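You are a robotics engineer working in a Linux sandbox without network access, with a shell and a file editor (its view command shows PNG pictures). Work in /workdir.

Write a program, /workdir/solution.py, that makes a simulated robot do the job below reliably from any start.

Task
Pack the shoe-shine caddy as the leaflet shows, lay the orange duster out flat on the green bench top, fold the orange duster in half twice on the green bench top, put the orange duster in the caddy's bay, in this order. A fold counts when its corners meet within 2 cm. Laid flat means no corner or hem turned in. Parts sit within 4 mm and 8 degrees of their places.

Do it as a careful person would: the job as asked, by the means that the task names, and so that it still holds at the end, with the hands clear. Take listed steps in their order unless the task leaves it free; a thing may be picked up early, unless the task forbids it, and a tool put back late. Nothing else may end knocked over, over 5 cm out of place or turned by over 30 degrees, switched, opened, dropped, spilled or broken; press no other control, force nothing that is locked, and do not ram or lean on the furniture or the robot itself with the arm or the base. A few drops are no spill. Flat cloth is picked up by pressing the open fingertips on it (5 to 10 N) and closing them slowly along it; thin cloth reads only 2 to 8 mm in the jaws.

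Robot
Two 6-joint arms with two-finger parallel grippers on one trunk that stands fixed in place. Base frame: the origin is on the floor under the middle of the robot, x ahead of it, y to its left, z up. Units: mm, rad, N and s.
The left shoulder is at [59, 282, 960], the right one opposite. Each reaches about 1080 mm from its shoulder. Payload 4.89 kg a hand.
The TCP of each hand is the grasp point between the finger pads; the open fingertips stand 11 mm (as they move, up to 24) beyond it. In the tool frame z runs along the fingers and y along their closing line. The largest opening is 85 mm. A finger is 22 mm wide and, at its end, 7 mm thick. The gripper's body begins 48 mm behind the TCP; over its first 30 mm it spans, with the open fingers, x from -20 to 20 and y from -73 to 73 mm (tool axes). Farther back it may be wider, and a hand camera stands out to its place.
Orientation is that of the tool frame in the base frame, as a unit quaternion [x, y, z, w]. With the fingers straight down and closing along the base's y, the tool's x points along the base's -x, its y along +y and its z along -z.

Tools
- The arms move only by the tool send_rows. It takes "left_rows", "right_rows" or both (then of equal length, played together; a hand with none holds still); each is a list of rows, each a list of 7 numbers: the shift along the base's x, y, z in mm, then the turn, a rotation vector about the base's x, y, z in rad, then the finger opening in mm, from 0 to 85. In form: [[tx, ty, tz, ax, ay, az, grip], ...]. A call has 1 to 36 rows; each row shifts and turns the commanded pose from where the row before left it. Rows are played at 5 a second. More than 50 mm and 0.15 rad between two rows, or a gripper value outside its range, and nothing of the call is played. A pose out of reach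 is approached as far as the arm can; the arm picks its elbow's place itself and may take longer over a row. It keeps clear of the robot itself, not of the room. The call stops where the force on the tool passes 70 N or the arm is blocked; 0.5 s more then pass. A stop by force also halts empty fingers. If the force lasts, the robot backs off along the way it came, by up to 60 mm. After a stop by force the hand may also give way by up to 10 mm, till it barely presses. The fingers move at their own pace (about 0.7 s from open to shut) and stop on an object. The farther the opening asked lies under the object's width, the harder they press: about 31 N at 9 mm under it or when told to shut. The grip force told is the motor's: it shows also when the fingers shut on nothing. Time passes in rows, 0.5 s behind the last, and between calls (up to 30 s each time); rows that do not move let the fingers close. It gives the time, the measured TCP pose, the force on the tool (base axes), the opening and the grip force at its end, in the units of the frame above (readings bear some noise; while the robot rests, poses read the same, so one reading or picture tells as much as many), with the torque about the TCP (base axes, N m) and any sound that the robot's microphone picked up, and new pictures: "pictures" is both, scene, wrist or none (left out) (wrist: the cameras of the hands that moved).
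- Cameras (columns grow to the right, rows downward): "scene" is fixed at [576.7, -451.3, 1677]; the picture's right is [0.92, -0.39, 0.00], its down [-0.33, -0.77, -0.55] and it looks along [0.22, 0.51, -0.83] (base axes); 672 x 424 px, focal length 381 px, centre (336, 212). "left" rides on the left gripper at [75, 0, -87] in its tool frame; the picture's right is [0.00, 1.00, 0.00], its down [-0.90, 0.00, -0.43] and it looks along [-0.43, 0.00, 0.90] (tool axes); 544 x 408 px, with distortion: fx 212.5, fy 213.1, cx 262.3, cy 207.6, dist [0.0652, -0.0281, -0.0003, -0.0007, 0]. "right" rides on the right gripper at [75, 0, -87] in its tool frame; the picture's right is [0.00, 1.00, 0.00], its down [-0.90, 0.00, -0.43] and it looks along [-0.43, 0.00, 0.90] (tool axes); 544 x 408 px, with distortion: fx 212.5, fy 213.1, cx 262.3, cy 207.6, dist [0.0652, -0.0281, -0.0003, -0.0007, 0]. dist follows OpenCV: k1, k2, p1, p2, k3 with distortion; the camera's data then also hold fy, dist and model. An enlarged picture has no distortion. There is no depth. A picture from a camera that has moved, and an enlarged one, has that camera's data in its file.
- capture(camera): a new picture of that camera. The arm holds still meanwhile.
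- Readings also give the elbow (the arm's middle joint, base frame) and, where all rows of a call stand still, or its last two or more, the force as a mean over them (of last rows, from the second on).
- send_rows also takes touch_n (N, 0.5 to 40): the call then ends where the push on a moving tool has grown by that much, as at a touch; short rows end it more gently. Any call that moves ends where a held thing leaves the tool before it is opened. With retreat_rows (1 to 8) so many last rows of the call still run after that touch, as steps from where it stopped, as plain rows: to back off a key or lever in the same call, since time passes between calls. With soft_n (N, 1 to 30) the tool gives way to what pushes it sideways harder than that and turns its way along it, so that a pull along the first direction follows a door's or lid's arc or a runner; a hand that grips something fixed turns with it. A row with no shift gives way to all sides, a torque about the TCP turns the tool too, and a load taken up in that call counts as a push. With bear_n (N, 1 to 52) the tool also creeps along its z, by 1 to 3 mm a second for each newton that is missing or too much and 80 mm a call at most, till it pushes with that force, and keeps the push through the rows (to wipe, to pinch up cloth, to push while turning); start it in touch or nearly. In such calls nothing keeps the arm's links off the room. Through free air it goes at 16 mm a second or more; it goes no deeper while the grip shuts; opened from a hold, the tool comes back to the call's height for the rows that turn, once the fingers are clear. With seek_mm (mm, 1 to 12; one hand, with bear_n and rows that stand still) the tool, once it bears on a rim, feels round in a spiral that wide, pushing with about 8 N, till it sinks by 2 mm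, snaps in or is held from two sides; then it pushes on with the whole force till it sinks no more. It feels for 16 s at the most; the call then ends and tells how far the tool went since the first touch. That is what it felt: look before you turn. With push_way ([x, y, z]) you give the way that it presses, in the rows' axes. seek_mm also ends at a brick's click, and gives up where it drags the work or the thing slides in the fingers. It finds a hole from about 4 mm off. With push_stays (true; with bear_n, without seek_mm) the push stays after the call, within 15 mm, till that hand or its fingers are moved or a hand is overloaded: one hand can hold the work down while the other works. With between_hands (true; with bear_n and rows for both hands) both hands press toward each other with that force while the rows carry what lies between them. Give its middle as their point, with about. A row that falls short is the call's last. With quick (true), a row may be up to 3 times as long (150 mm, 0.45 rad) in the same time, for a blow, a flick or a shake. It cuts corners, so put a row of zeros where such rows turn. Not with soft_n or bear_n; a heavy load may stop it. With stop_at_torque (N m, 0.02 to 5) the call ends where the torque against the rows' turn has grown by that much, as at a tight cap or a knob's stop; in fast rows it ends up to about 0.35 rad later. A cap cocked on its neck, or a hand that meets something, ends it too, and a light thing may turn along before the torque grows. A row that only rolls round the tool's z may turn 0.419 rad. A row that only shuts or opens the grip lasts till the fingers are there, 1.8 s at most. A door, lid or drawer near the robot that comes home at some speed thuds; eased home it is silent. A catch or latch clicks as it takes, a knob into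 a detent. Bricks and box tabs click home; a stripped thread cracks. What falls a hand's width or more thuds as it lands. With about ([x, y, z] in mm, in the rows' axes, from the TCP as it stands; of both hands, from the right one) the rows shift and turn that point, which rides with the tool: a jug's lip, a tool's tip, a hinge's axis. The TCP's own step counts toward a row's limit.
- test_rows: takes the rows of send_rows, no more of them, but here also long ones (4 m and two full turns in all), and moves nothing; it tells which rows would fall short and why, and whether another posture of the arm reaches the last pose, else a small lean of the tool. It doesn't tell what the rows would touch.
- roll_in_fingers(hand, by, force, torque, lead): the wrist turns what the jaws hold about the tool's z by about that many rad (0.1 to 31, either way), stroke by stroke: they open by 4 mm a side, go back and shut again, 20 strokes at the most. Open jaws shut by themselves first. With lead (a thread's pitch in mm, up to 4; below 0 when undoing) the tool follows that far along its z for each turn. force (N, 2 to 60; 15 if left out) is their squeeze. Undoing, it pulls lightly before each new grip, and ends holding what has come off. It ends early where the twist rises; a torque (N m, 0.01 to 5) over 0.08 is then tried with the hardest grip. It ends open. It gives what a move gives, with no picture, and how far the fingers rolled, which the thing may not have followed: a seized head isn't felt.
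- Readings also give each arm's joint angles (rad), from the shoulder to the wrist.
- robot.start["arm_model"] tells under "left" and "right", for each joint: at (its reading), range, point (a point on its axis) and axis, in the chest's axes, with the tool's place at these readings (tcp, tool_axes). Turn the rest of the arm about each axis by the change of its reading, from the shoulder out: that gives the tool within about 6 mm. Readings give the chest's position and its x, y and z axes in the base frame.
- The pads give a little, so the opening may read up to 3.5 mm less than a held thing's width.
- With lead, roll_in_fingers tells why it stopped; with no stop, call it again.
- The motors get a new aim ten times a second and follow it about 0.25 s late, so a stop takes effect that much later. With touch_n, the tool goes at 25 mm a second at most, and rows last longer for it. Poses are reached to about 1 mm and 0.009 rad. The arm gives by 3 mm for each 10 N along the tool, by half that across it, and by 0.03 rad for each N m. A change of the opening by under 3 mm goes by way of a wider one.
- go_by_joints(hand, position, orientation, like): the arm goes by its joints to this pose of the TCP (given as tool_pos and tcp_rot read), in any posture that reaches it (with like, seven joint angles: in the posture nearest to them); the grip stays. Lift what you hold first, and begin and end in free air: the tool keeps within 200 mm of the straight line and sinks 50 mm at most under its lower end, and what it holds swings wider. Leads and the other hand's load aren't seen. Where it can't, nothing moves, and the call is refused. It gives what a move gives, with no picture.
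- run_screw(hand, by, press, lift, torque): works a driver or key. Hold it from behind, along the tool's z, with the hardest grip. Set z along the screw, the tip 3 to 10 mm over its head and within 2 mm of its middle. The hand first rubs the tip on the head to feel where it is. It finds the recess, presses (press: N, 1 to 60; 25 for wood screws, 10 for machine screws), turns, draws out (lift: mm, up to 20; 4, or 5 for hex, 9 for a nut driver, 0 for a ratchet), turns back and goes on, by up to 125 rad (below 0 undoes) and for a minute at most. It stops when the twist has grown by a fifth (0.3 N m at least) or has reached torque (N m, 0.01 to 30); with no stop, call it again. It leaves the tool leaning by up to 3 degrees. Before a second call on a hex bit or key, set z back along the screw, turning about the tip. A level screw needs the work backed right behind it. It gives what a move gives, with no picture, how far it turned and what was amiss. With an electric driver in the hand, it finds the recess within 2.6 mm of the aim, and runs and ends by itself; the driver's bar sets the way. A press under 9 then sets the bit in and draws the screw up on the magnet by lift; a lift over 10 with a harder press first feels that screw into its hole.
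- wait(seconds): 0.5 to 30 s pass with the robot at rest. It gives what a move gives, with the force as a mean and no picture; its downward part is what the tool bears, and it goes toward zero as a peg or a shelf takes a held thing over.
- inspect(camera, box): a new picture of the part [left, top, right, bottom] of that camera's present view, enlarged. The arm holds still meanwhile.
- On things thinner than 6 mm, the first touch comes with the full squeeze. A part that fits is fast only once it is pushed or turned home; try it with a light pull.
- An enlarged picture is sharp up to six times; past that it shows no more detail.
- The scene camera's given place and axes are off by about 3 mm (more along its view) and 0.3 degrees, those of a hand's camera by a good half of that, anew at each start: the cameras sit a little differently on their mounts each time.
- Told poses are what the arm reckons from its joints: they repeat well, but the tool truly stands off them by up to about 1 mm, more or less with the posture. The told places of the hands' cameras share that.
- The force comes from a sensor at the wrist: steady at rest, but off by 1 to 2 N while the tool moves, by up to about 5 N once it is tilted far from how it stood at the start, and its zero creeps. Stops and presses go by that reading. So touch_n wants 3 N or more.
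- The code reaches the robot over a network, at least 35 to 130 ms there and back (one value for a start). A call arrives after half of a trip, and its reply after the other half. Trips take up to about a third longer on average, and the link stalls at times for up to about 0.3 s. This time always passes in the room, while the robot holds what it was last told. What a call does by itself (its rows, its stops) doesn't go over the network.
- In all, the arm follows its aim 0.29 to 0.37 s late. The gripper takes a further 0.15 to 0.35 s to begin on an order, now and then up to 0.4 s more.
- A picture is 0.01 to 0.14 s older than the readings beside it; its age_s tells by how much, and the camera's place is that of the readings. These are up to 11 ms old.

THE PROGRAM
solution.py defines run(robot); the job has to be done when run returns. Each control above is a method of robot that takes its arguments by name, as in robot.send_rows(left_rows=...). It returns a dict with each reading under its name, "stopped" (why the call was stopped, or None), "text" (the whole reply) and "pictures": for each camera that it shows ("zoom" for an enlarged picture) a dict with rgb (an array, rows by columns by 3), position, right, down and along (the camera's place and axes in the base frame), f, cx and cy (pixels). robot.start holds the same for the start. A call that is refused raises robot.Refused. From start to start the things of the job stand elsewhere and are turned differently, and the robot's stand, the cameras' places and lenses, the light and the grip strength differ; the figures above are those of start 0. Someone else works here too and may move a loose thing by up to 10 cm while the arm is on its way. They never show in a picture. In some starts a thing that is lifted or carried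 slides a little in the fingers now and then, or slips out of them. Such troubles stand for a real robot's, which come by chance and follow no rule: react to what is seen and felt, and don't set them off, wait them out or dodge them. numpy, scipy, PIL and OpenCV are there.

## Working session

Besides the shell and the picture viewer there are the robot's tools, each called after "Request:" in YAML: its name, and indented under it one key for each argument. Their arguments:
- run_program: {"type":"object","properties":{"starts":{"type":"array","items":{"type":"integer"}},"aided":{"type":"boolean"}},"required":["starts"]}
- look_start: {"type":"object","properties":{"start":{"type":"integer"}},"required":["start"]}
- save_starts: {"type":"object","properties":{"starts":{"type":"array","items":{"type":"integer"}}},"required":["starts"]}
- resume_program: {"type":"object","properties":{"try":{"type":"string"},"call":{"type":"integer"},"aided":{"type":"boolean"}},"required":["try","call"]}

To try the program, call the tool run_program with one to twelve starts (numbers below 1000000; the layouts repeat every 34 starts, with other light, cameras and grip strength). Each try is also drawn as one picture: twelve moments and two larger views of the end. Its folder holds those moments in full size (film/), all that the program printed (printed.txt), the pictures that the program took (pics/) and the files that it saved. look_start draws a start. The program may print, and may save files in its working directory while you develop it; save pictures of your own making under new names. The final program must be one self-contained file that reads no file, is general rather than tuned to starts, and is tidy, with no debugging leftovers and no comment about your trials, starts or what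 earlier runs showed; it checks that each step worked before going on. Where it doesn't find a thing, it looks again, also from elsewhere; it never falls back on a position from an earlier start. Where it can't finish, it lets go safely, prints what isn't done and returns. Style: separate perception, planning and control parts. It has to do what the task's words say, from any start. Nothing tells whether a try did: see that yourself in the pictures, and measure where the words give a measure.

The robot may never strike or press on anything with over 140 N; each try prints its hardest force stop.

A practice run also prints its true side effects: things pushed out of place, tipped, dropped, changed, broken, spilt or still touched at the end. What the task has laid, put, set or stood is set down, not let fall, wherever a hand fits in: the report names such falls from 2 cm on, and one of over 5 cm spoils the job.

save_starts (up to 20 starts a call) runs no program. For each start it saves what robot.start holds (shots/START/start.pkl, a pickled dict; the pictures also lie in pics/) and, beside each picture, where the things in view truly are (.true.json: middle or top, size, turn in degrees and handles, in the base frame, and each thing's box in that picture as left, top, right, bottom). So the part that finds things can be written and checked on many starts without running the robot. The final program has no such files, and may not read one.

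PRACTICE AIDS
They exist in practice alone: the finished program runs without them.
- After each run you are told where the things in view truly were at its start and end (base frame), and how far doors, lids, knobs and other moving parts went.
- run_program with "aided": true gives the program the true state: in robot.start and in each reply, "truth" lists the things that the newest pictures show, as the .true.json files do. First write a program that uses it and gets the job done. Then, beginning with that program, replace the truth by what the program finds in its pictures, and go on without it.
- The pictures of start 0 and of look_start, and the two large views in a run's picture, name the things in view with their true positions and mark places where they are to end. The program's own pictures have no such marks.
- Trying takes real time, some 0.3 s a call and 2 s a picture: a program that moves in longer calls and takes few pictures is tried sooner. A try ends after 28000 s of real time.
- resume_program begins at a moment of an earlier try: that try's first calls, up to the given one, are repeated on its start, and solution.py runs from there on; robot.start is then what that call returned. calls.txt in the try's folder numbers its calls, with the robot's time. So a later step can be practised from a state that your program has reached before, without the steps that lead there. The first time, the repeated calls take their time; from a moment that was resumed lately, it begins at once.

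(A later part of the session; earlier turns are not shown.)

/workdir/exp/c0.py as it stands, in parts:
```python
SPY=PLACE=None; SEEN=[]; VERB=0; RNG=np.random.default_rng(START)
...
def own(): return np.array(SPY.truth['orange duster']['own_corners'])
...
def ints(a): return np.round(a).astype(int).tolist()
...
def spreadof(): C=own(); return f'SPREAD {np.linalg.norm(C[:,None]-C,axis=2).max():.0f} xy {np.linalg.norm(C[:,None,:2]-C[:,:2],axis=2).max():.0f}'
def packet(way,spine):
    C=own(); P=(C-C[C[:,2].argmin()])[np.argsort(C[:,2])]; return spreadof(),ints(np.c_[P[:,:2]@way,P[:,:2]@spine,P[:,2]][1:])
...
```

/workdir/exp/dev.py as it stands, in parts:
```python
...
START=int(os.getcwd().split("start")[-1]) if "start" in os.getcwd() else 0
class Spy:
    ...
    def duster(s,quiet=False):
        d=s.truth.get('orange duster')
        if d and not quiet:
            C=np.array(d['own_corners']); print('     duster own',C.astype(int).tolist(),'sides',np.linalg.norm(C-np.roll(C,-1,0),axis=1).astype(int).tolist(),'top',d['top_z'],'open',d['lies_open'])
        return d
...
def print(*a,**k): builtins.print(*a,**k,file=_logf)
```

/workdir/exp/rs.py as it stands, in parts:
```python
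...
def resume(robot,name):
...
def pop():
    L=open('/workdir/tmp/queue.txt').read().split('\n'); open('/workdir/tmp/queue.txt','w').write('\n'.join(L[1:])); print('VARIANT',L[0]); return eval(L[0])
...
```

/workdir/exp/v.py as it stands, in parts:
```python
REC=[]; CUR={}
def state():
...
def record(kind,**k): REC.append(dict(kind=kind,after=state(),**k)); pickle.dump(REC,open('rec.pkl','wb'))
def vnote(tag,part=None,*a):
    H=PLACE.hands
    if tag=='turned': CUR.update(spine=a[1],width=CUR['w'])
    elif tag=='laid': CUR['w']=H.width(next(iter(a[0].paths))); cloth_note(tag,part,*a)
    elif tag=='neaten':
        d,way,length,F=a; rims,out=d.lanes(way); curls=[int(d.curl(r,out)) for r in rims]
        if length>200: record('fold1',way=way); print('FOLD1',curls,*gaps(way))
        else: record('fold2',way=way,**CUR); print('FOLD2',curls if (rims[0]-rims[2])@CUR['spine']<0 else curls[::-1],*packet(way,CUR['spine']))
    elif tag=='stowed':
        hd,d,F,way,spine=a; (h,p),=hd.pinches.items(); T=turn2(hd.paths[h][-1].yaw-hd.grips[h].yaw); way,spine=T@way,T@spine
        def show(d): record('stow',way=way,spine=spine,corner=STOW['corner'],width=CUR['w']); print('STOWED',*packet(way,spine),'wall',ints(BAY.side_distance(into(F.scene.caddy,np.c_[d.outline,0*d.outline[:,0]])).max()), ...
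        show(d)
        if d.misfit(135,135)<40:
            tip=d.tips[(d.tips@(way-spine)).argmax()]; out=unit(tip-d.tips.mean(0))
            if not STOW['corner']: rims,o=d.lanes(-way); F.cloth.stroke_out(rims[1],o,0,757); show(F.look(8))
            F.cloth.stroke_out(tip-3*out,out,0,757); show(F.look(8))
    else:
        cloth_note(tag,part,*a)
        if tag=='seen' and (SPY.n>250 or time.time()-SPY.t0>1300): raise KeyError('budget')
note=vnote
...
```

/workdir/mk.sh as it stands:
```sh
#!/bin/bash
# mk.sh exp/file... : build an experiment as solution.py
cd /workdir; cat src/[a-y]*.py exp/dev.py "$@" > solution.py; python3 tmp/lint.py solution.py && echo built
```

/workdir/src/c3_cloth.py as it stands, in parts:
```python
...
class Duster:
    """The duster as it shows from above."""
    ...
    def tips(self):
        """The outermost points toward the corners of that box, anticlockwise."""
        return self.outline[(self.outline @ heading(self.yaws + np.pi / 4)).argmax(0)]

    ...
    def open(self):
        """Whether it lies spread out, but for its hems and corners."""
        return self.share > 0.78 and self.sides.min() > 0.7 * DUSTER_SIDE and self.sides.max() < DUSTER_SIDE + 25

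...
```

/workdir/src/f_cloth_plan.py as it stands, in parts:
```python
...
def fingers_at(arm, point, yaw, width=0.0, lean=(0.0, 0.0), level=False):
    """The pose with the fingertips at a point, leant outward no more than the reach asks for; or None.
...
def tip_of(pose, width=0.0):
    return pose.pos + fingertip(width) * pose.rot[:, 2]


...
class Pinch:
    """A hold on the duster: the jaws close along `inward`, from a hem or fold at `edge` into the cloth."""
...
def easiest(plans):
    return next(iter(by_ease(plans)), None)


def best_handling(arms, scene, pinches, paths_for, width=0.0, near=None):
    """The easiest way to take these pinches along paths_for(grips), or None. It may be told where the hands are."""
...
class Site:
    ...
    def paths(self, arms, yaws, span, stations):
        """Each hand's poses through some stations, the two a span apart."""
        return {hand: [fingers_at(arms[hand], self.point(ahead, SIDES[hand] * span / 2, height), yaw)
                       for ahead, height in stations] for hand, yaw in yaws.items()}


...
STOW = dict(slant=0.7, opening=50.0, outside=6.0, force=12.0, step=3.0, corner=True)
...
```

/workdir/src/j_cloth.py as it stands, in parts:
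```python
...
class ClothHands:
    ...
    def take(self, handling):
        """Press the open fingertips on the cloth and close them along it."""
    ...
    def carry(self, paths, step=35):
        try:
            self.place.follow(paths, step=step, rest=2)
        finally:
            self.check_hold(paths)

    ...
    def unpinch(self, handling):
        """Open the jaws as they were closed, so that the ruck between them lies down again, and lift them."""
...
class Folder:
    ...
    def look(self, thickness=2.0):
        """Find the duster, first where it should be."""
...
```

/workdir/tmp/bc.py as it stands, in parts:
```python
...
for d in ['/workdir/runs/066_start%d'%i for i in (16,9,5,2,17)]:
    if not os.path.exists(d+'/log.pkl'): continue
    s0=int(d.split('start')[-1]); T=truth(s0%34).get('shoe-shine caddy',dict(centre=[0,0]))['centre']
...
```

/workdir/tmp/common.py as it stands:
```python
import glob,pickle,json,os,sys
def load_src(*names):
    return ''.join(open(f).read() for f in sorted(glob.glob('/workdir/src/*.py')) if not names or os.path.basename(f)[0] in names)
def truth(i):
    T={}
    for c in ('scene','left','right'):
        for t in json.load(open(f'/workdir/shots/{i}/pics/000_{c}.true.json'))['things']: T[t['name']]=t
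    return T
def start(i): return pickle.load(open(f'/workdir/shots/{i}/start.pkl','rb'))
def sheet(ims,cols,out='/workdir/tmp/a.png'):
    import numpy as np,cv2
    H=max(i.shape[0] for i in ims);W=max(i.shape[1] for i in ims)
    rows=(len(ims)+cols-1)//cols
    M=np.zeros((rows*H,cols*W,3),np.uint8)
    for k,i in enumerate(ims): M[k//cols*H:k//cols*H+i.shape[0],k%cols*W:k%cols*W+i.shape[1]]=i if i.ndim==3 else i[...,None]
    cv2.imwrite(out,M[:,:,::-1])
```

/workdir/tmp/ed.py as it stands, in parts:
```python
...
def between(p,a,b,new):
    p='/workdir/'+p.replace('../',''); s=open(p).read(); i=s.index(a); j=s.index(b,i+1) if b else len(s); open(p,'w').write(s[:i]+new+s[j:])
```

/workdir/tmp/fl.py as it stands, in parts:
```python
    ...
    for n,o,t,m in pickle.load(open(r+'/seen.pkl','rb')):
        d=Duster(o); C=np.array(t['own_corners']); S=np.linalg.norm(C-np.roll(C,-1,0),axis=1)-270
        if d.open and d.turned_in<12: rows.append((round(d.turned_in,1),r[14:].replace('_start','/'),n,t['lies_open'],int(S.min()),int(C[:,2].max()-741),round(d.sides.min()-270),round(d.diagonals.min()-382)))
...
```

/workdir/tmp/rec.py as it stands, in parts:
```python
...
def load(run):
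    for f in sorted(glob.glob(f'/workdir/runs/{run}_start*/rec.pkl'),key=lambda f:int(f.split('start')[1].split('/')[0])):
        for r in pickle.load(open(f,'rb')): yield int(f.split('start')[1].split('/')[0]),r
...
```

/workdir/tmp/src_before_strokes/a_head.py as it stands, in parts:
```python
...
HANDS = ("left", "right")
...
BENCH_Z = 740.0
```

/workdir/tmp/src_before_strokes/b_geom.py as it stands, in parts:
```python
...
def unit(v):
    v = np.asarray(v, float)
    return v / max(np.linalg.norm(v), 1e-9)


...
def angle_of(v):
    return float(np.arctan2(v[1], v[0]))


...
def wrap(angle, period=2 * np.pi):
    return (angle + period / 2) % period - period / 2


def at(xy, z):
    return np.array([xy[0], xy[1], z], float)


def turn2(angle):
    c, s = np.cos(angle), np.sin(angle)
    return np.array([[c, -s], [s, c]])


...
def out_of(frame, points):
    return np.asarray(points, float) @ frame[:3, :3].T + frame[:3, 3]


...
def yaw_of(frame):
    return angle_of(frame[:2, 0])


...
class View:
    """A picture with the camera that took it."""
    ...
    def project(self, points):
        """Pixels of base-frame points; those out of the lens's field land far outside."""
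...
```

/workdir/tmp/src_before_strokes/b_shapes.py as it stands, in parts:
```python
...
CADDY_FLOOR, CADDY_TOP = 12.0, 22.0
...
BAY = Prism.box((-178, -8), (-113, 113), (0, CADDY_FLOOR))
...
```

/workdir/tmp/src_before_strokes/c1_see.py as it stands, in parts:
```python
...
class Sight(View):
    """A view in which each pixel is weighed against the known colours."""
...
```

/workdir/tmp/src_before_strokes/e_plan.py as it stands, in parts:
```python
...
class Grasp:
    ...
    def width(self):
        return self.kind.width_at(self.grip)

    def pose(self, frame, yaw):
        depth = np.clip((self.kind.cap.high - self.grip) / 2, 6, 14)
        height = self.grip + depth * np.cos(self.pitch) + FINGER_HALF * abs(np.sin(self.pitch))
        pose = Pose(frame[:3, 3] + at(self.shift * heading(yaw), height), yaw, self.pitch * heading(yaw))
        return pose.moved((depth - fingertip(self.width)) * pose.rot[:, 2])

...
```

View /workdir/tmp/a.png

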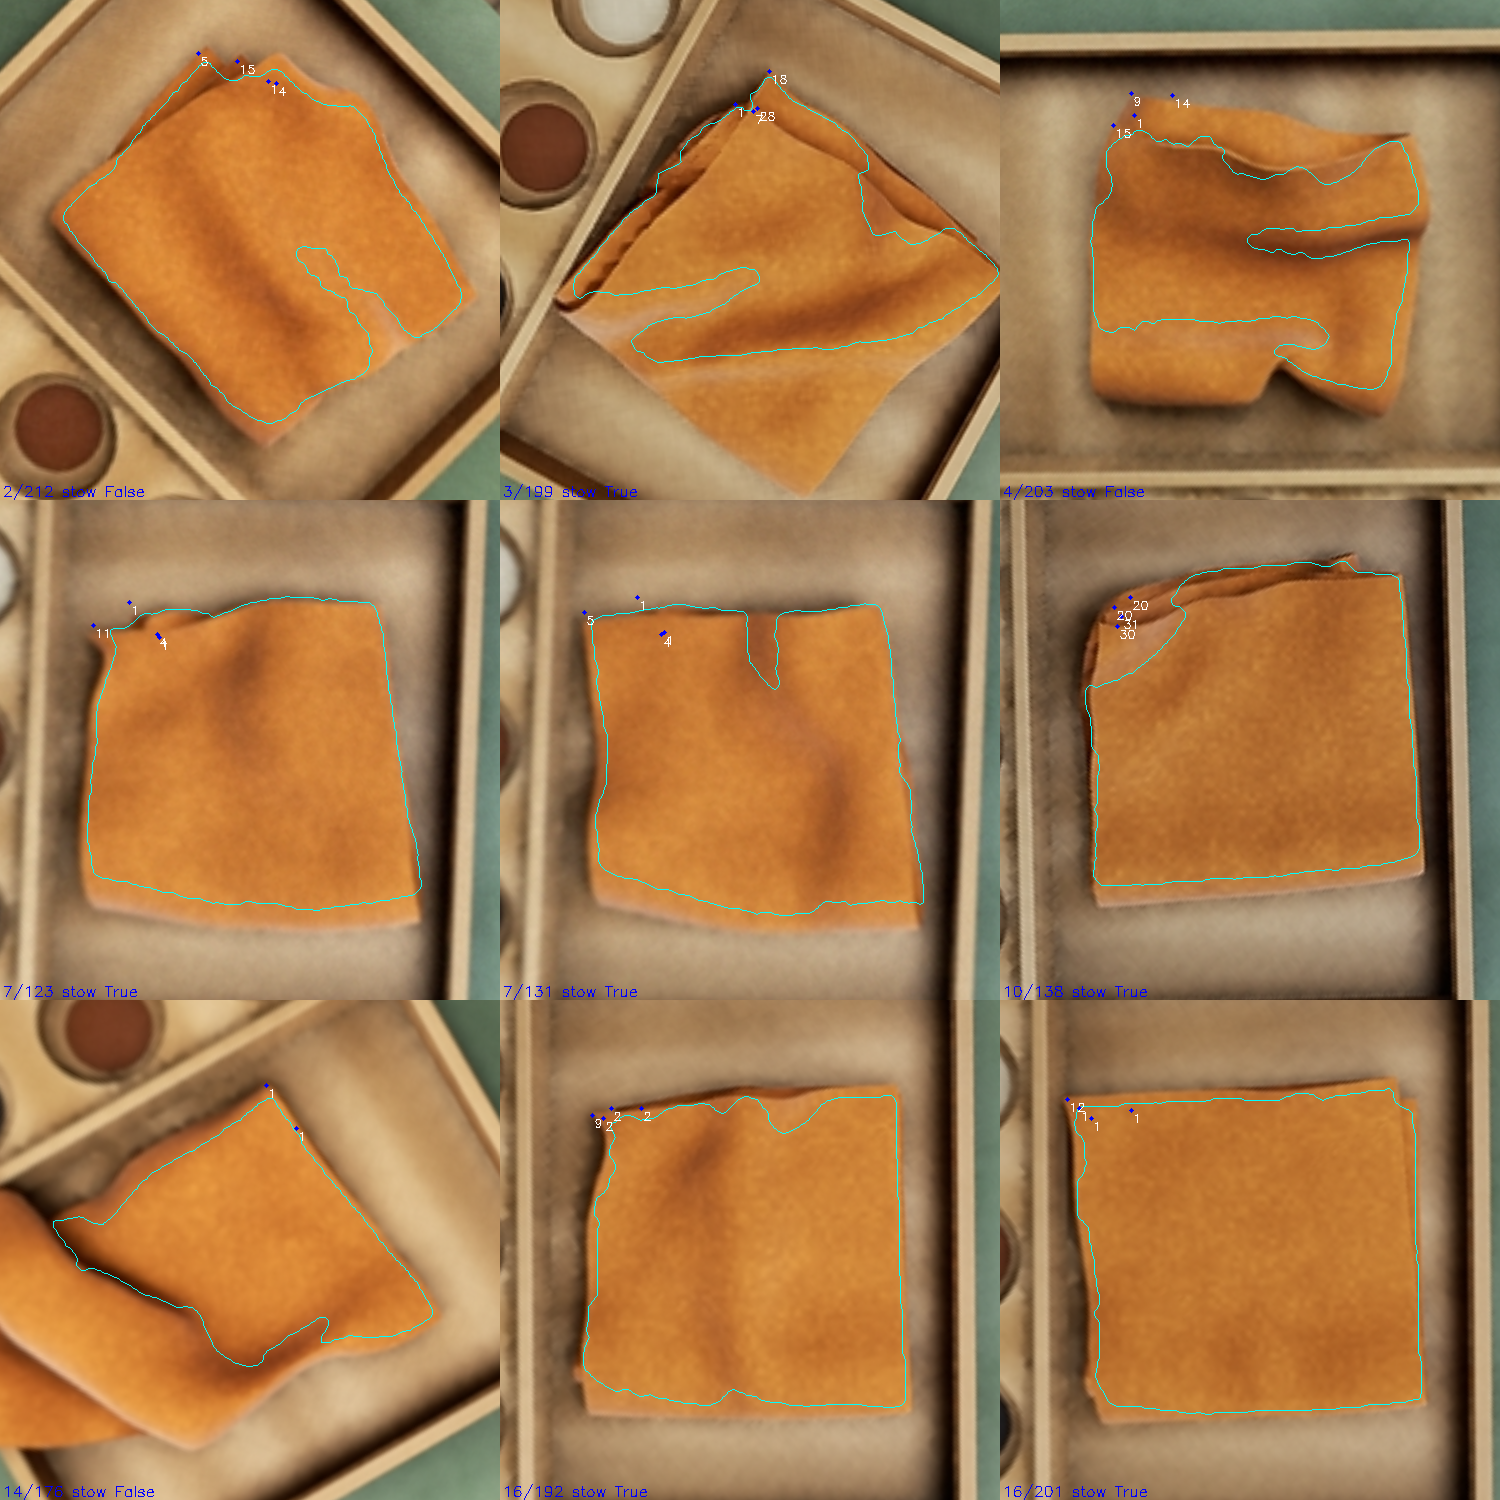

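```bash
cd /workdir; cat exp/rs.py exp/x1.py tmp/rec.py; cd tmp; python3 - <<'E'
from ed import *
between('src/f_cloth_plan.py','STOW = dict(',None,'''STOW = dict(slant=1.1, opening=50.0, outside=6.0, force=12.0, step=3.0, corner=(1, 1), end=9.0)


def plan_stow(arms, scene, duster, way, spine):
    """Pinch the folded duster at the corner where the first fold's spine ends, which holds all its layers
    together, carry it to the bay and draw it out there, square to the walls."""
    middle = duster.tips.mean(0)
    tip = duster.tips[(duster.tips @ (STOW["corner"][0] * way + STOW["corner"][1] * spine)).argmax()]
    pinch = Pinch(tip, unit(middle - tip), STOW["opening"], STOW["outside"], STOW["force"], step=STOW["step"])
    held = tip + pinch.taken * pinch.inward
    hanging = ((duster.outline - held) @ pinch.inward).max()

    def handling(hand, turn):
        back = turn2(turn) @ pinch.inward
        end = out_of(scene.caddy, at(BAY.middle, 0))[:2] + turn2(turn) @ (held - middle)
        draw = [at(end + STOW["slant"] * min(height - STOW["end"], hanging) * back, BENCH_Z + CADDY_FLOOR + height)
                for height in (hanging + 75, hanging + 9, hanging / 2, STOW["end"])]
        lift = [at(held + ahead * pinch.inward, BENCH_Z + z)
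                for ahead, z in ((5, 30), (0.3 * hanging, hanging), (0.3 * hanging, hanging + 90))]
        stations = [(point, 0) for point in lift] + [((lift[-1] + draw[0]) / 2, 0.5)] + [(point, 1) for point in draw]
        return best_handling(arms, scene, {hand: pinch}, lambda grips: {
            hand: [fingers_at(arms[hand], point, grips[hand].yaw + share * turn) for point, share in stations]})

    turns = wrap(yaw_of(scene.caddy) + np.arange(4) * np.pi / 2 - angle_of(duster.tips[1] - duster.tips[0]))
    return easiest(handling(hand, turn) for hand in HANDS for turn in turns)
''')
E

```

```text
import json
def resume(robot,name):
    global SPY,PLACE,VERB
    VERB=1; SPY=R=Spy(robot); PLACE=place=Workplace(R); sc=place.scene; T={}; note.f=1
    for c in ('scene','left','right'):
        for t in json.load(open(f'/workdir/shots/{START%34}/pics/000_{c}.true.json'))['things']: T[t['name']]=t
    b=np.array(T['green bench top']['top']); sc.bench=b[:2]-[355,695]; sc.caddy=frame_at((b[0]-135,b[1]-110,740),0)
    f=frame_at((b[0]+140,b[1]-40,740)); sc.leaflet=[(f@frame_at(turn=(0,LEAFLET_SLOPE,0)),Prism.box((0,90),(-250,250),(0,305)))]
    S=pickle.load(open(f'/workdir/runs/{name}/seen.pkl','rb')); place.hands.mounts=S[0][3]
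    F=Folder(place); F.site=next(find_sites(place.arms,sc,F.expected)); return F
def heights(): return 'z',(own()[:,2]-741).astype(int),'sides',np.linalg.norm(own()-np.roll(own(),-1,0),axis=1).astype(int)
def run(robot):
    try: experiment(robot)
    except Trouble as e: print('GAVE UP',e)
    finally: pickle.dump(SEEN,open('seen.pkl','wb')); SPY.save(); print('real',time.time()-SPY.t0)
def pop():
    L=open('/workdir/tmp/queue.txt').read().split('\n'); open('/workdir/tmp/queue.txt','w').write('\n'.join(L[1:])); print('VARIANT',L[0]); return eval(L[0])
def pic(H,h,box=(162,125,362,275)): H.sight(h,box)
def experiment(robot):
    F=resume(robot,f'062_start{START}'); F.expected=F.site.middle; Folder.ROUNDS=1; Folder.SPREADS=3; F.finish()
import pickle,sys,glob,numpy as np
np.set_printoptions(linewidth=200)
def I(a): return np.round(a).astype(int).tolist()
def load(run):
    for f in sorted(glob.glob(f'/workdir/runs/{run}_start*/rec.pkl'),key=lambda f:int(f.split('start')[1].split('/')[0])):
        for r in pickle.load(open(f,'rb')): yield int(f.split('start')[1].split('/')[0]),r
def shape(s,yaw):
    # corners ordered: far-left, far-right, near-right, near-left
    C=s['C']; R=np.array([[np.cos(yaw),-np.sin(yaw)],[np.sin(yaw),np.cos(yaw)]]); P=(C[:,:2]-C[:,:2].mean(0))@R
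    o=np.argsort(-((np.arctan2(P[:,1],P[:,0])-np.pi/2)%(2*np.pi))); C=C[o]
    S=np.linalg.norm(C-np.roll(C,-1,0),axis=1)-270
    return f"{s['open']:.2f} far{S[0]:4.0f} R{S[1]:4.0f} L{S[3]:4.0f} near{S[2]:4.0f} z{I(C[:2,2]-741)}{I(C[2:,2]-741)}"
if __name__=='__main__':
    rows=[]
    for s,r in load(sys.argv[1]):
        if r['kind']=='spread' and 'released' in r and 'after' in r and r['after']['open']>.8:
            rows.append((r['flip']>.5,r['unpinch'],r['stroke'],r['clear'],f"{s:2}/{r['after']['n']:3} f{r['flip']:4} u{r['unpinch']:d}s{r['stroke']:d} c{r['clear']} D{r['draw']} from {r['before']['open']:.2f} | {shape(r['released'],r['yaw'])} | {shape(r['after'],r['yaw'])}"))
    for r in sorted(rows): print(r[-1])
```

```bash
cd /workdir; cat > exp/x1.py <<'E'
def experiment(robot):
    import fcntl
    with open('/workdir/tmp/lock','w') as f:
        fcntl.flock(f,fcntl.LOCK_EX); V=pop()
    STOW.update(V)
    F=resume(robot,f'067_start{START}'); N={7:109,10:124,16:178,3:185,4:189,14:162,2:198}[START]
    r=[r for r in pickle.load(open(f'/workdir/runs/067_start{START}/rec.pkl','rb')) if r['after']['n']==N][0]
    way,spine=r['way'],r['spine']; o=[x for x in pickle.load(open(f'/workdir/runs/067_start{START}/seen.pkl','rb')) if x[0]==N][0][1]
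    d=Duster(o); CUR['w']=0
    hd=plan_stow(F.arms,F.scene,d,way,spine); (h,p),=hd.pinches.items(); C=F.cloth
    C.take(hd); C.carry({h:hd.paths[h][:6]},step=25); SPY.capture(camera='scene'); print('hang',ints(own()-tip_of(F.hands.pose(h))),SPY.truth['orange duster'].get('foot_top_z'))
    C.carry({h:hd.paths[h][6:]},step=25); SPY.capture(camera='scene'); print('laid',spreadof(),F.hands.width(h))
    C.unpinch(hd); F.expected=out_of(F.scene.caddy,at(BAY.middle,0))[:2]; d=F.look(8)
    T=turn2(hd.paths[h][-1].yaw-hd.grips[h].yaw); way,spine=T@way,T@spine
    record('stow',way=way,spine=spine,corner=V); print('STOWED',*packet(way,spine))
E
sed -i "s/    if tag=='turned': CUR/    if tag=='stowedx': pass\n    elif tag=='turned': CUR/; s/if tag=='seen' and (SPY.n>250 or time.time()-SPY.t0>1300)/if tag=='seen' and (SPY.n>BUDGET[0] or time.time()-SPY.t0>BUDGET[1])/; s/^REC=\[\]; CUR={}/REC=[]; CUR={}; BUDGET=[250,1300]/" exp/v.py
printf "dict(corner=(1,1))\ndict(corner=(1,1))\ndict(corner=(1,1))\ndict(corner=(1,1))\n" > tmp/queue.txt; ./mk.sh exp/c0.py exp/v.py exp/rs.py exp/x1.py
```

```text
built
```

Request:
resume_program:
  try: "067_start7"
  call: 109
  aided: true

```text
start 7: the program ran to its end; ended at 285 s after 17 calls; force stops 0; side effects: none; picture: runs/068_start7/film.png
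truly, at the start (base frame, mm): black wax tin middle [837.0, -463.0, 753.0], turned -159.0 degrees; brown wax tin middle [562.0, -348.0, 753.0], turned -112.0 degrees; cream wax tin middle [734.0, -258.0, 753.0], turned 116.0 degrees; black dauber middle [832.0, -368.0, 768.0], turned 126.0 degrees; brown dauber middle [544.0, -481.0, 768.0], turned -160.0 degrees; cream dauber middle [617.0, -239.0, 768.0], turned 125.0 degrees; blue cream pot middle [700.0, -456.0, 763.0], turned 93.0 degrees; red cream pot middle [538.0, -425.0, 763.0], turned 82.0 degrees; black buffing brush middle [820.0, -282.0, 758.0], turned -72.0 degrees; brown buffing brush middle [895.0, -339.0, 758.0], turned -90.0 degrees; orange duster middle [666.0, 179.0, 759.0], its own corners [[754.0, 207.0, 745.0], [728.0, 145.0, 742.0], [691.0, 134.0, 754.0], [583.0, 270.0, 750.0]], 30% lying open; green bench top top [830.0, 50.0, 740.0], turned -90.0 degrees; caddy's bay top [602.0, -60.0, 752.0], turned -90.0 degrees; shoe-shine caddy middle [695.0, -60.0, 758.0], turned -90.0 degrees
truly, at the end (base frame, mm): black wax tin middle [837.0, -463.0, 753.0], turned -159.0 degrees; brown wax tin middle [562.0, -348.0, 753.0], turned -112.0 degrees; cream wax tin middle [734.0, -258.0, 753.0], turned 116.0 degrees; black dauber middle [832.0, -368.0, 768.0], turned 126.0 degrees; cream dauber middle [617.0, -239.0, 768.0], turned 125.0 degrees; blue cream pot middle [700.0, -456.0, 763.0], turned 93.0 degrees; red cream pot middle [538.0, -425.0, 763.0], turned 82.0 degrees; black buffing brush middle [820.0, -282.0, 758.0], turned -72.0 degrees; brown buffing brush middle [895.0, -339.0, 758.0], turned -90.0 degrees; orange duster middle [606.0, -69.0, 762.0], its own corners [[531.0,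 -87.0, 753.0], [553.0, -116.0, 753.0], [537.0, -125.0, 765.0], [573.0, -94.0, 753.0]], 25% lying open; green bench top top [830.0, 50.0, 740.0], turned -90.0 degrees; caddy's bay top [602.0, -60.0, 752.0], turned -90.0 degrees; shoe-shine caddy middle [695.0, -60.0, 758.0], turned -90.0 degrees
```

Request:
resume_program:
  try: "067_start10"
  call: 124
  aided: true

```text
start 10: the program ran to its end; ended at 307 s after 17 calls; force stops 0; side effects: none; picture: runs/069_start10/film.png
truly, at the start (base frame, mm): black wax tin middle [805.0, -442.0, 753.0], turned 154.0 degrees; brown wax tin middle [693.0, -393.0, 753.0], turned 144.0 degrees; cream wax tin middle [698.0, -171.0, 753.0], turned 87.0 degrees; black dauber middle [673.0, -299.0, 768.0], turned 36.0 degrees; brown dauber middle [613.0, -183.0, 768.0], turned 88.0 degrees; cream dauber middle [884.0, -366.0, 768.0], turned 140.0 degrees; blue cream pot middle [558.0, -225.0, 763.0], turned -58.0 degrees; red cream pot middle [620.0, -315.0, 763.0], turned -85.0 degrees; black buffing brush middle [796.0, -203.0, 758.0], turned -148.0 degrees; brown buffing brush middle [771.0, -303.0, 758.0], turned -15.0 degrees; orange duster middle [632.0, 310.0, 759.0], its own corners [[712.0, 373.0, 754.0], [700.0, 288.0, 753.0], [634.0, 184.0, 744.0], [522.0, 362.0, 748.0]], 34% lying open; green bench top top [830.0, 100.0, 740.0], turned -90.0 degrees; caddy's bay top [602.0, -10.0, 752.0], turned -90.0 degrees; shoe-shine caddy middle [695.0, -10.0, 758.0], turned -90.0 degrees
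truly, at the end (base frame, mm): black wax tin middle [805.0, -442.0, 753.0], turned 154.0 degrees; brown wax tin middle [693.0, -393.0, 753.0], turned 144.0 degrees; cream wax tin middle [698.0, -171.0, 753.0], turned 87.0 degrees; black dauber middle [673.0, -299.0, 768.0], turned 36.0 degrees; brown dauber middle [613.0, -183.0, 768.0], turned 88.0 degrees; cream dauber middle [884.0, -366.0, 768.0], turned 140.0 degrees; blue cream pot middle [558.0, -225.0, 763.0], turned -58.0 degrees; red cream pot middle [620.0, -315.0, 763.0], turned -85.0 degrees; black buffing brush middle [796.0, -203.0, 758.0], turned -148.0 degrees; brown buffing brush middle [771.0, -303.0, 758.0], turned -15.0 degrees; orange duster middle [590.0, -23.0, 762.0], its own corners [[522.0, -63.0, 753.0], [518.0, -67.0, 767.0], [518.0, -71.0, 766.0], [522.0, -55.0, 755.0]], 24% lying open; green bench top top [830.0, 100.0, 740.0], turned -90.0 degrees; caddy's bay top [602.0, -10.0, 752.0], turned -90.0 degrees; shoe-shine caddy middle [695.0, -10.0, 758.0], turned -90.0 degrees
```

```bash
cd /workdir; for d in $(ls -d runs/* | tail -2); do echo $d; cat $d/dev.txt; stat -c '%w %y' $d/dev.txt; done
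```

```text
runs/068_start7
VARIANT dict(corner=(1,1))
[6] pinched l:- w3.6 g34
hang [[-87, -51, -46], [-76, -42, -45], [-67, -54, -49], [-80, 25, -95]] None
laid SPREAD 48 xy 47 4.0
[17] seen 0.22/0.25 2:0.5 -:0.4 -:0.3 -:0.2 
STOWED SPREAD 49 xy 48 [[-21, -30, 0], [-42, -9, 0], [-5, -38, 12]]
real 76.61296010017395
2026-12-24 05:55:17.336098643 +0000 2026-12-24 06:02:33.176252304 +0000
runs/069_start10
VARIANT dict(corner=(1,1))
[6] pinched l:- w4.8 g20
hang [[-46, -77, -47], [21, -42, -52], [-16, -90, -21], [-31, -79, -43]] None
laid SPREAD 17 xy 17 3.8
[17] seen 0.20/0.24 2:0.7 -:0.4 -:0.4 -:0.2 
STOWED SPREAD 20 xy 16 [[0, 8, 2], [4, -8, 13], [4, -4, 14]]
real 85.49880766868591
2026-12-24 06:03:19.012121670 +0000 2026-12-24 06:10:41.124652193 +0000
```

```bash
cd /workdir/tmp; cat > hang.py <<'E'
# hang.py run_start ... : scene crops while hanging/laid and the last zoom
from common import *
exec(load_src('a','b'))
ims=[]
for r in sys.argv[1:]:
    d=glob.glob(f'/workdir/runs/{r}_*')[0]; L=pickle.load(open(d+'/log.pkl','rb'))
    for n,c,p,t in L:
        T=[x for x in t if x['name']=='orange duster']
        if not T: continue
        v=View(p); m=np.array(T[0].get('centre',T[0].get('middle'))); px=v.project(m[None])[0]; R=130*v.focal[0]/np.linalg.norm(m-v.origin)
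        M=np.float32([[190/R,0,190-px[0]*190/R],[0,190/R,190-px[1]*190/R]]); im=cv2.warpAffine(p['rgb'],M,(380,380),flags=cv2.INTER_CUBIC)
        for q in v.project(np.array(T[0]['own_corners'])): cv2.circle(im,tuple(int(x) for x in M@[*q,1]),2,(0,0,255),-1)
        cv2.putText(im,f'{r}/{n}',(2,14),0,.5,(255,255,0)); ims.append(im)
sheet(ims,int(os.environ.get('C',3)))
E
python3 hang.py 068 069
```

```text
(no output)
```

View /workdir/tmp/a.png

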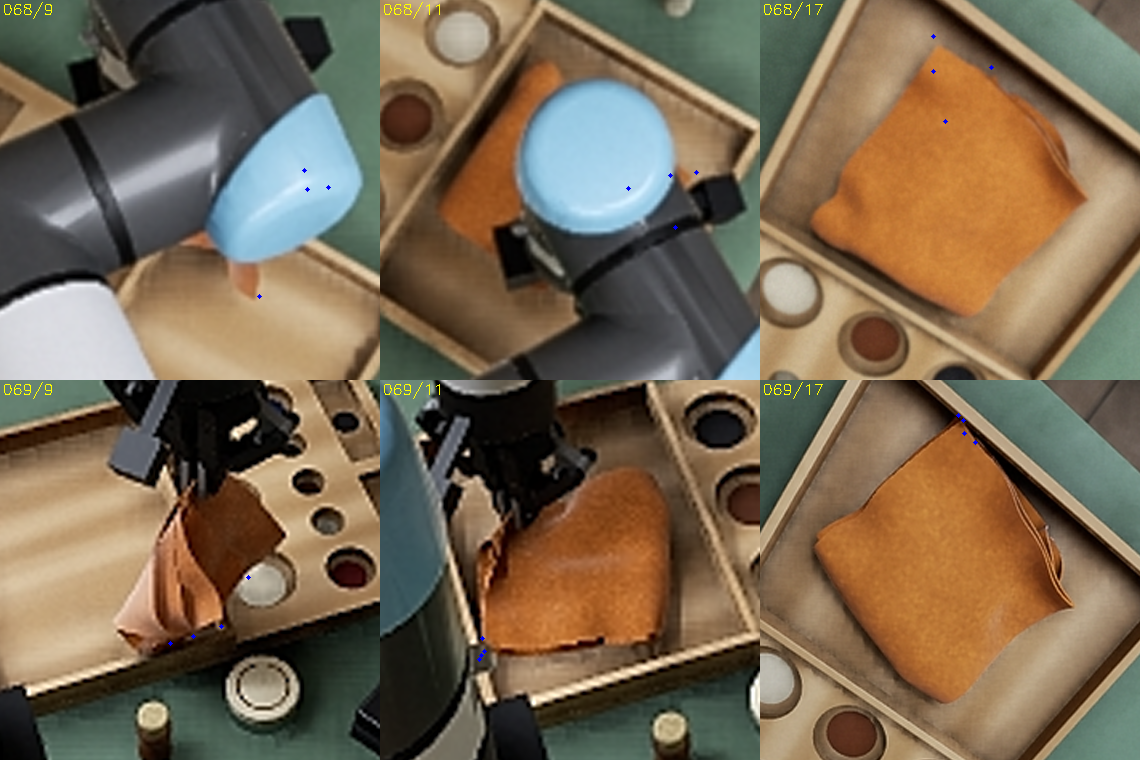

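```bash
cd /workdir; printf "dict(corner=(1,-1),end=35.,slant=.9)\ndict(corner=(1,-1),end=35.,slant=.9)\ndict(corner=(1,-1),end=25.,slant=.9,opening=38.)\ndict(corner=(1,-1),end=25.,slant=.9,opening=38.)\n" > tmp/queue.txt
```

```text
(no output)
```

Request:
resume_program:
  try: "067_start7"
  call: 109
  aided: true

```text
start 7: the program ran to its end; ended at 282 s after 16 calls; force stops 0; side effects: none; picture: runs/070_start7/film.png
truly, at the start (base frame, mm): black wax tin middle [837.0, -463.0, 753.0], turned -159.0 degrees; brown wax tin middle [562.0, -348.0, 753.0], turned -112.0 degrees; cream wax tin middle [734.0, -258.0, 753.0], turned 116.0 degrees; black dauber middle [832.0, -368.0, 768.0], turned 126.0 degrees; brown dauber middle [544.0, -481.0, 768.0], turned -160.0 degrees; cream dauber middle [617.0, -239.0, 768.0], turned 125.0 degrees; blue cream pot middle [700.0, -456.0, 763.0], turned 93.0 degrees; red cream pot middle [538.0, -425.0, 763.0], turned 82.0 degrees; black buffing brush middle [820.0, -282.0, 758.0], turned -72.0 degrees; brown buffing brush middle [895.0, -339.0, 758.0], turned -90.0 degrees; orange duster middle [666.0, 179.0, 759.0], its own corners [[754.0, 207.0, 745.0], [728.0, 145.0, 742.0], [691.0, 134.0, 754.0], [583.0, 270.0, 750.0]], 30% lying open; green bench top top [830.0, 50.0, 740.0], turned -90.0 degrees; caddy's bay top [602.0, -60.0, 752.0], turned -90.0 degrees; shoe-shine caddy middle [695.0, -60.0, 758.0], turned -90.0 degrees
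truly, at the end (base frame, mm): black wax tin middle [837.0, -463.0, 753.0], turned -159.0 degrees; brown wax tin middle [562.0, -348.0, 753.0], turned -112.0 degrees; cream wax tin middle [734.0, -258.0, 753.0], turned 116.0 degrees; black dauber middle [832.0, -368.0, 768.0], turned 126.0 degrees; cream dauber middle [617.0, -239.0, 768.0], turned 125.0 degrees; blue cream pot middle [700.0, -456.0, 763.0], turned 93.0 degrees; red cream pot middle [538.0, -425.0, 763.0], turned 82.0 degrees; black buffing brush middle [820.0, -282.0, 758.0], turned -72.0 degrees; brown buffing brush middle [895.0, -339.0, 758.0], turned -90.0 degrees; orange duster middle [605.0, -55.0, 762.0], its own corners [[661.0, -125.0, 755.0], [651.0, -108.0, 756.0], [669.0, -107.0, 764.0], [649.0, -121.0, 753.0]], 24% lying open; green bench top top [830.0, 50.0, 740.0], turned -90.0 degrees; caddy's bay top [602.0, -60.0, 752.0], turned -90.0 degrees; shoe-shine caddy middle [695.0, -60.0, 758.0], turned -90.0 degrees
```

Request:
resume_program:
  try: "067_start10"
  call: 124
  aided: true

```text
start 10: the program ran to its end; ended at 303 s after 16 calls; force stops 0; side effects: none; picture: runs/071_start10/film.png
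truly, at the start (base frame, mm): black wax tin middle [805.0, -442.0, 753.0], turned 154.0 degrees; brown wax tin middle [693.0, -393.0, 753.0], turned 144.0 degrees; cream wax tin middle [698.0, -171.0, 753.0], turned 87.0 degrees; black dauber middle [673.0, -299.0, 768.0], turned 36.0 degrees; brown dauber middle [613.0, -183.0, 768.0], turned 88.0 degrees; cream dauber middle [884.0, -366.0, 768.0], turned 140.0 degrees; blue cream pot middle [558.0, -225.0, 763.0], turned -58.0 degrees; red cream pot middle [620.0, -315.0, 763.0], turned -85.0 degrees; black buffing brush middle [796.0, -203.0, 758.0], turned -148.0 degrees; brown buffing brush middle [771.0, -303.0, 758.0], turned -15.0 degrees; orange duster middle [632.0, 310.0, 759.0], its own corners [[712.0, 373.0, 754.0], [700.0, 288.0, 753.0], [634.0, 184.0, 744.0], [522.0, 362.0, 748.0]], 34% lying open; green bench top top [830.0, 100.0, 740.0], turned -90.0 degrees; caddy's bay top [602.0, -10.0, 752.0], turned -90.0 degrees; shoe-shine caddy middle [695.0, -10.0, 758.0], turned -90.0 degrees
truly, at the end (base frame, mm): black wax tin middle [805.0, -442.0, 753.0], turned 154.0 degrees; brown wax tin middle [693.0, -393.0, 753.0], turned 144.0 degrees; cream wax tin middle [698.0, -171.0, 753.0], turned 87.0 degrees; black dauber middle [673.0, -299.0, 768.0], turned 36.0 degrees; brown dauber middle [613.0, -183.0, 768.0], turned 88.0 degrees; cream dauber middle [884.0, -366.0, 768.0], turned 140.0 degrees; blue cream pot middle [558.0, -225.0, 763.0], turned -58.0 degrees; red cream pot middle [620.0, -315.0, 763.0], turned -85.0 degrees; black buffing brush middle [796.0, -203.0, 758.0], turned -148.0 degrees; brown buffing brush middle [771.0, -303.0, 758.0], turned -15.0 degrees; orange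 duster middle [593.0, -14.0, 761.0], its own corners [[656.0, -65.0, 753.0], [668.0, -54.0, 753.0], [668.0, -66.0, 759.0], [663.0, -60.0, 753.0]], 26% lying open; green bench top top [830.0, 100.0, 740.0], turned -90.0 degrees; caddy's bay top [602.0, -10.0, 752.0], turned -90.0 degrees; shoe-shine caddy middle [695.0, -10.0, 758.0], turned -90.0 degrees
```

Request:
resume_program:
  try: "067_start7"
  call: 109
  aided: true

```text
start 7: the program ran to its end; ended at 283 s after 17 calls; force stops 0; side effects: none; picture: runs/072_start7/film.png
truly, at the start (base frame, mm): black wax tin middle [837.0, -463.0, 753.0], turned -159.0 degrees; brown wax tin middle [562.0, -348.0, 753.0], turned -112.0 degrees; cream wax tin middle [734.0, -258.0, 753.0], turned 116.0 degrees; black dauber middle [832.0, -368.0, 768.0], turned 126.0 degrees; brown dauber middle [544.0, -481.0, 768.0], turned -160.0 degrees; cream dauber middle [617.0, -239.0, 768.0], turned 125.0 degrees; blue cream pot middle [700.0, -456.0, 763.0], turned 93.0 degrees; red cream pot middle [538.0, -425.0, 763.0], turned 82.0 degrees; black buffing brush middle [820.0, -282.0, 758.0], turned -72.0 degrees; brown buffing brush middle [895.0, -339.0, 758.0], turned -90.0 degrees; orange duster middle [666.0, 179.0, 759.0], its own corners [[754.0, 207.0, 745.0], [728.0, 145.0, 742.0], [691.0, 134.0, 754.0], [583.0, 270.0, 750.0]], 30% lying open; green bench top top [830.0, 50.0, 740.0], turned -90.0 degrees; caddy's bay top [602.0, -60.0, 752.0], turned -90.0 degrees; shoe-shine caddy middle [695.0, -60.0, 758.0], turned -90.0 degrees
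truly, at the end (base frame, mm): black wax tin middle [837.0, -463.0, 753.0], turned -159.0 degrees; brown wax tin middle [562.0, -348.0, 753.0], turned -112.0 degrees; cream wax tin middle [734.0, -258.0, 753.0], turned 116.0 degrees; black dauber middle [832.0, -368.0, 768.0], turned 126.0 degrees; cream dauber middle [617.0, -239.0, 768.0], turned 125.0 degrees; blue cream pot middle [700.0, -456.0, 763.0], turned 93.0 degrees; red cream pot middle [538.0, -425.0, 763.0], turned 82.0 degrees; black buffing brush middle [820.0, -282.0, 758.0], turned -72.0 degrees; brown buffing brush middle [895.0, -339.0, 758.0], turned -90.0 degrees; orange duster middle [603.0, -29.0, 769.0], its own corners [[661.0, -115.0, 768.0], [657.0, -118.0, 767.0], [662.0, -117.0, 770.0], [646.0, 72.0, 787.0]], 27% lying open; green bench top top [830.0, 50.0, 740.0], turned -90.0 degrees; caddy's bay top [602.0, -60.0, 752.0], turned -90.0 degrees; shoe-shine caddy middle [695.0, -60.0, 758.0], turned -90.0 degrees
```

Request:
resume_program:
  try: "067_start10"
  call: 124
  aided: true

```text
start 10: the program ran to its end; ended at 303 s after 17 calls; force stops 0; side effects: none; picture: runs/073_start10/film.png
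truly, at the start (base frame, mm): black wax tin middle [805.0, -442.0, 753.0], turned 154.0 degrees; brown wax tin middle [693.0, -393.0, 753.0], turned 144.0 degrees; cream wax tin middle [698.0, -171.0, 753.0], turned 87.0 degrees; black dauber middle [673.0, -299.0, 768.0], turned 36.0 degrees; brown dauber middle [613.0, -183.0, 768.0], turned 88.0 degrees; cream dauber middle [884.0, -366.0, 768.0], turned 140.0 degrees; blue cream pot middle [558.0, -225.0, 763.0], turned -58.0 degrees; red cream pot middle [620.0, -315.0, 763.0], turned -85.0 degrees; black buffing brush middle [796.0, -203.0, 758.0], turned -148.0 degrees; brown buffing brush middle [771.0, -303.0, 758.0], turned -15.0 degrees; orange duster middle [632.0, 310.0, 759.0], its own corners [[712.0, 373.0, 754.0], [700.0, 288.0, 753.0], [634.0, 184.0, 744.0], [522.0, 362.0, 748.0]], 34% lying open; green bench top top [830.0, 100.0, 740.0], turned -90.0 degrees; caddy's bay top [602.0, -10.0, 752.0], turned -90.0 degrees; shoe-shine caddy middle [695.0, -10.0, 758.0], turned -90.0 degrees
truly, at the end (base frame, mm): black wax tin middle [805.0, -442.0, 753.0], turned 154.0 degrees; brown wax tin middle [693.0, -393.0, 753.0], turned 144.0 degrees; cream wax tin middle [698.0, -171.0, 753.0], turned 87.0 degrees; black dauber middle [673.0, -299.0, 768.0], turned 36.0 degrees; brown dauber middle [613.0, -183.0, 768.0], turned 88.0 degrees; cream dauber middle [884.0, -366.0, 768.0], turned 140.0 degrees; blue cream pot middle [558.0, -225.0, 763.0], turned -58.0 degrees; red cream pot middle [620.0, -315.0, 763.0], turned -85.0 degrees; black buffing brush middle [796.0, -203.0, 758.0], turned -148.0 degrees; brown buffing brush middle [771.0, -303.0, 758.0], turned -15.0 degrees; orange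 duster middle [602.0, 2.0, 769.0], its own corners [[641.0, -16.0, 753.0], [664.0, -59.0, 769.0], [653.0, -67.0, 781.0], [656.0, -68.0, 778.0]], 24% lying open; green bench top top [830.0, 100.0, 740.0], turned -90.0 degrees; caddy's bay top [602.0, -10.0, 752.0], turned -90.0 degrees; shoe-shine caddy middle [695.0, -10.0, 758.0], turned -90.0 degrees
```

```bash
cd /workdir; for d in $(ls -d runs/* | tail -4); do echo $d; cat $d/dev.txt; done; cd tmp; python3 hang.py 070 071 072 073
```

```text
runs/070_start7
VARIANT dict(corner=(1,-1),end=35.,slant=.9)
[6] pinched l:3 w4.0 g43
hang [[-1, -3, 11], [0, -1, 7], [12, 11, 22], [2, 0, 3]] None
laid SPREAD 25 xy 21 4.0
[16] seen 0.22/0.24 [120, 113, 121, 135, 176, 170] top 777.0 
STOWED SPREAD 27 xy 24 [[4, -12, 2], [-13, -3, 3], [-13, -21, 11]]
real 85.07919597625732
runs/071_start10
VARIANT dict(corner=(1,-1),end=35.,slant=.9)
[6] pinched l:3 w3.8 g25
hang [[-2, -3, 1], [5, 5, 10], [0, -1, 21], [0, -1, 12]] None
laid SPREAD 19 xy 11 3.5
[16] seen 0.24/0.26 [130, 126, 131, 121, 177, 183] top 780.0 
STOWED SPREAD 16 xy 16 [[-11, -12, 0], [-5, -7, 0], [1, -12, 6]]
real 69.41769170761108
runs/072_start7
VARIANT dict(corner=(1,-1),end=25.,slant=.9,opening=38.)
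[6] pinched l:3 w2.3 g43
hang [[1, 0, 0], [-2, -3, 8], [0, -1, 17], [87, 99, -142]] None
laid SPREAD 179 xy 179 2.0
[17] seen 0.16/0.27 -:0.8 -:0.2 2:0.2 -:0.1 
STOWED SPREAD 191 xy 190 [[-3, -4, 1], [-1, -5, 3], [-190, 3, 20]]
real 73.66469264030457
runs/073_start10
VARIANT dict(corner=(1,-1),end=25.,slant=.9,opening=38.)
[6] pinched l:3 w2.9 g22
hang [[83, -52, -159], [5, 4, 5], [-4, -5, 3], [1, 0, 6]] None
laid SPREAD 52 xy 44 2.9
[17] seen 0.18/0.24 -:0.7 -:0.7 -:0.3 1:0.2 
STOWED SPREAD 60 xy 54 [[42, -23, 16], [52, -15, 25], [51, -12, 28]]
real 62.39092564582825
```

View /workdir/tmp/a.png

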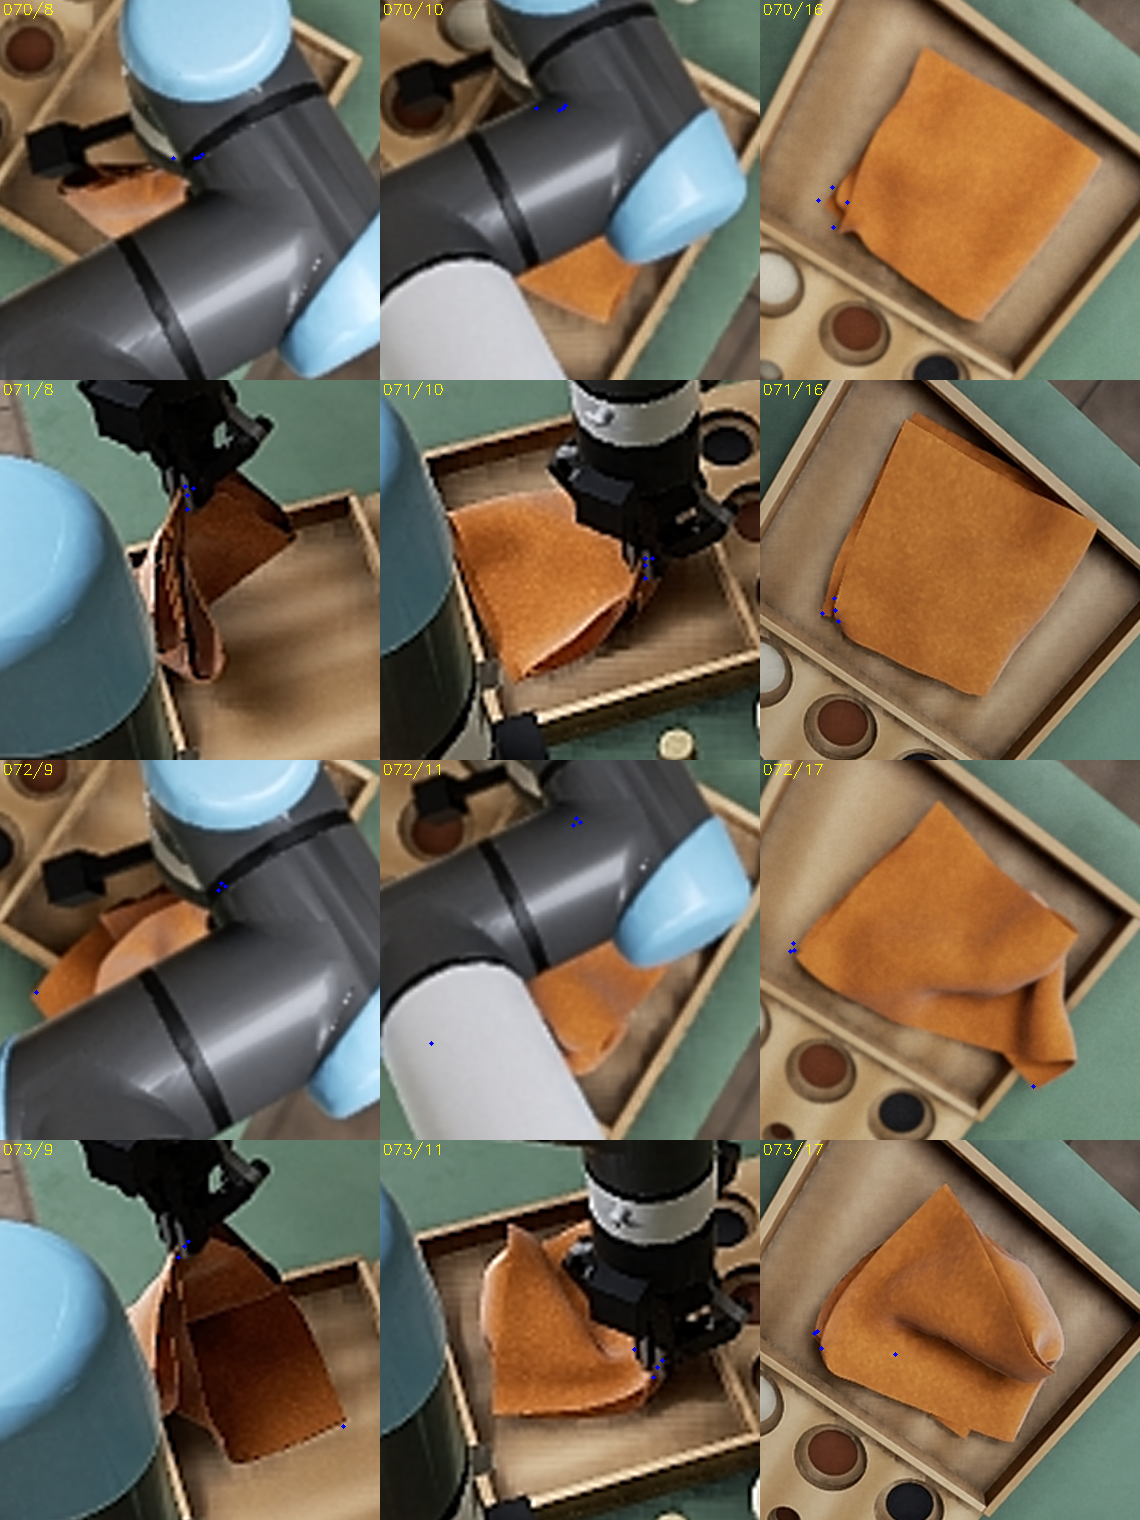

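```bash
cd /workdir/tmp; cat > ow.py <<'E'
from common import *
exec(load_src('a','b','c'))
ims=[]
for d,n in [('067_start2',212),('067_start3',199),('067_start4',203),('067_start7',123),('067_start10',138),('067_start14',176),('067_start16',192),('071_start10',16)]:
    p=[p for m,c,p,t in pickle.load(open(f'/workdir/runs/{d}/log.pkl','rb')) if m==n][0]; s=Sight(p)
    t=s.tones; o=t[...,1]-0.5*t[...,2]
    def col(x,lo,hi): return cv2.applyColorMap(np.clip((x-lo)/(hi-lo)*255,0,255).astype(np.uint8),cv2.COLORMAP_JET)[...,::-1]
    ims+=[x[::2,::2] for x in (s.rgb,col(t[...,1],0.3,1.1),col(t[...,1]+0.35*t[...,0],0.3,1.1))]
sheet(ims,6)
E
python3 ow.py
```

```text
(no output)
```

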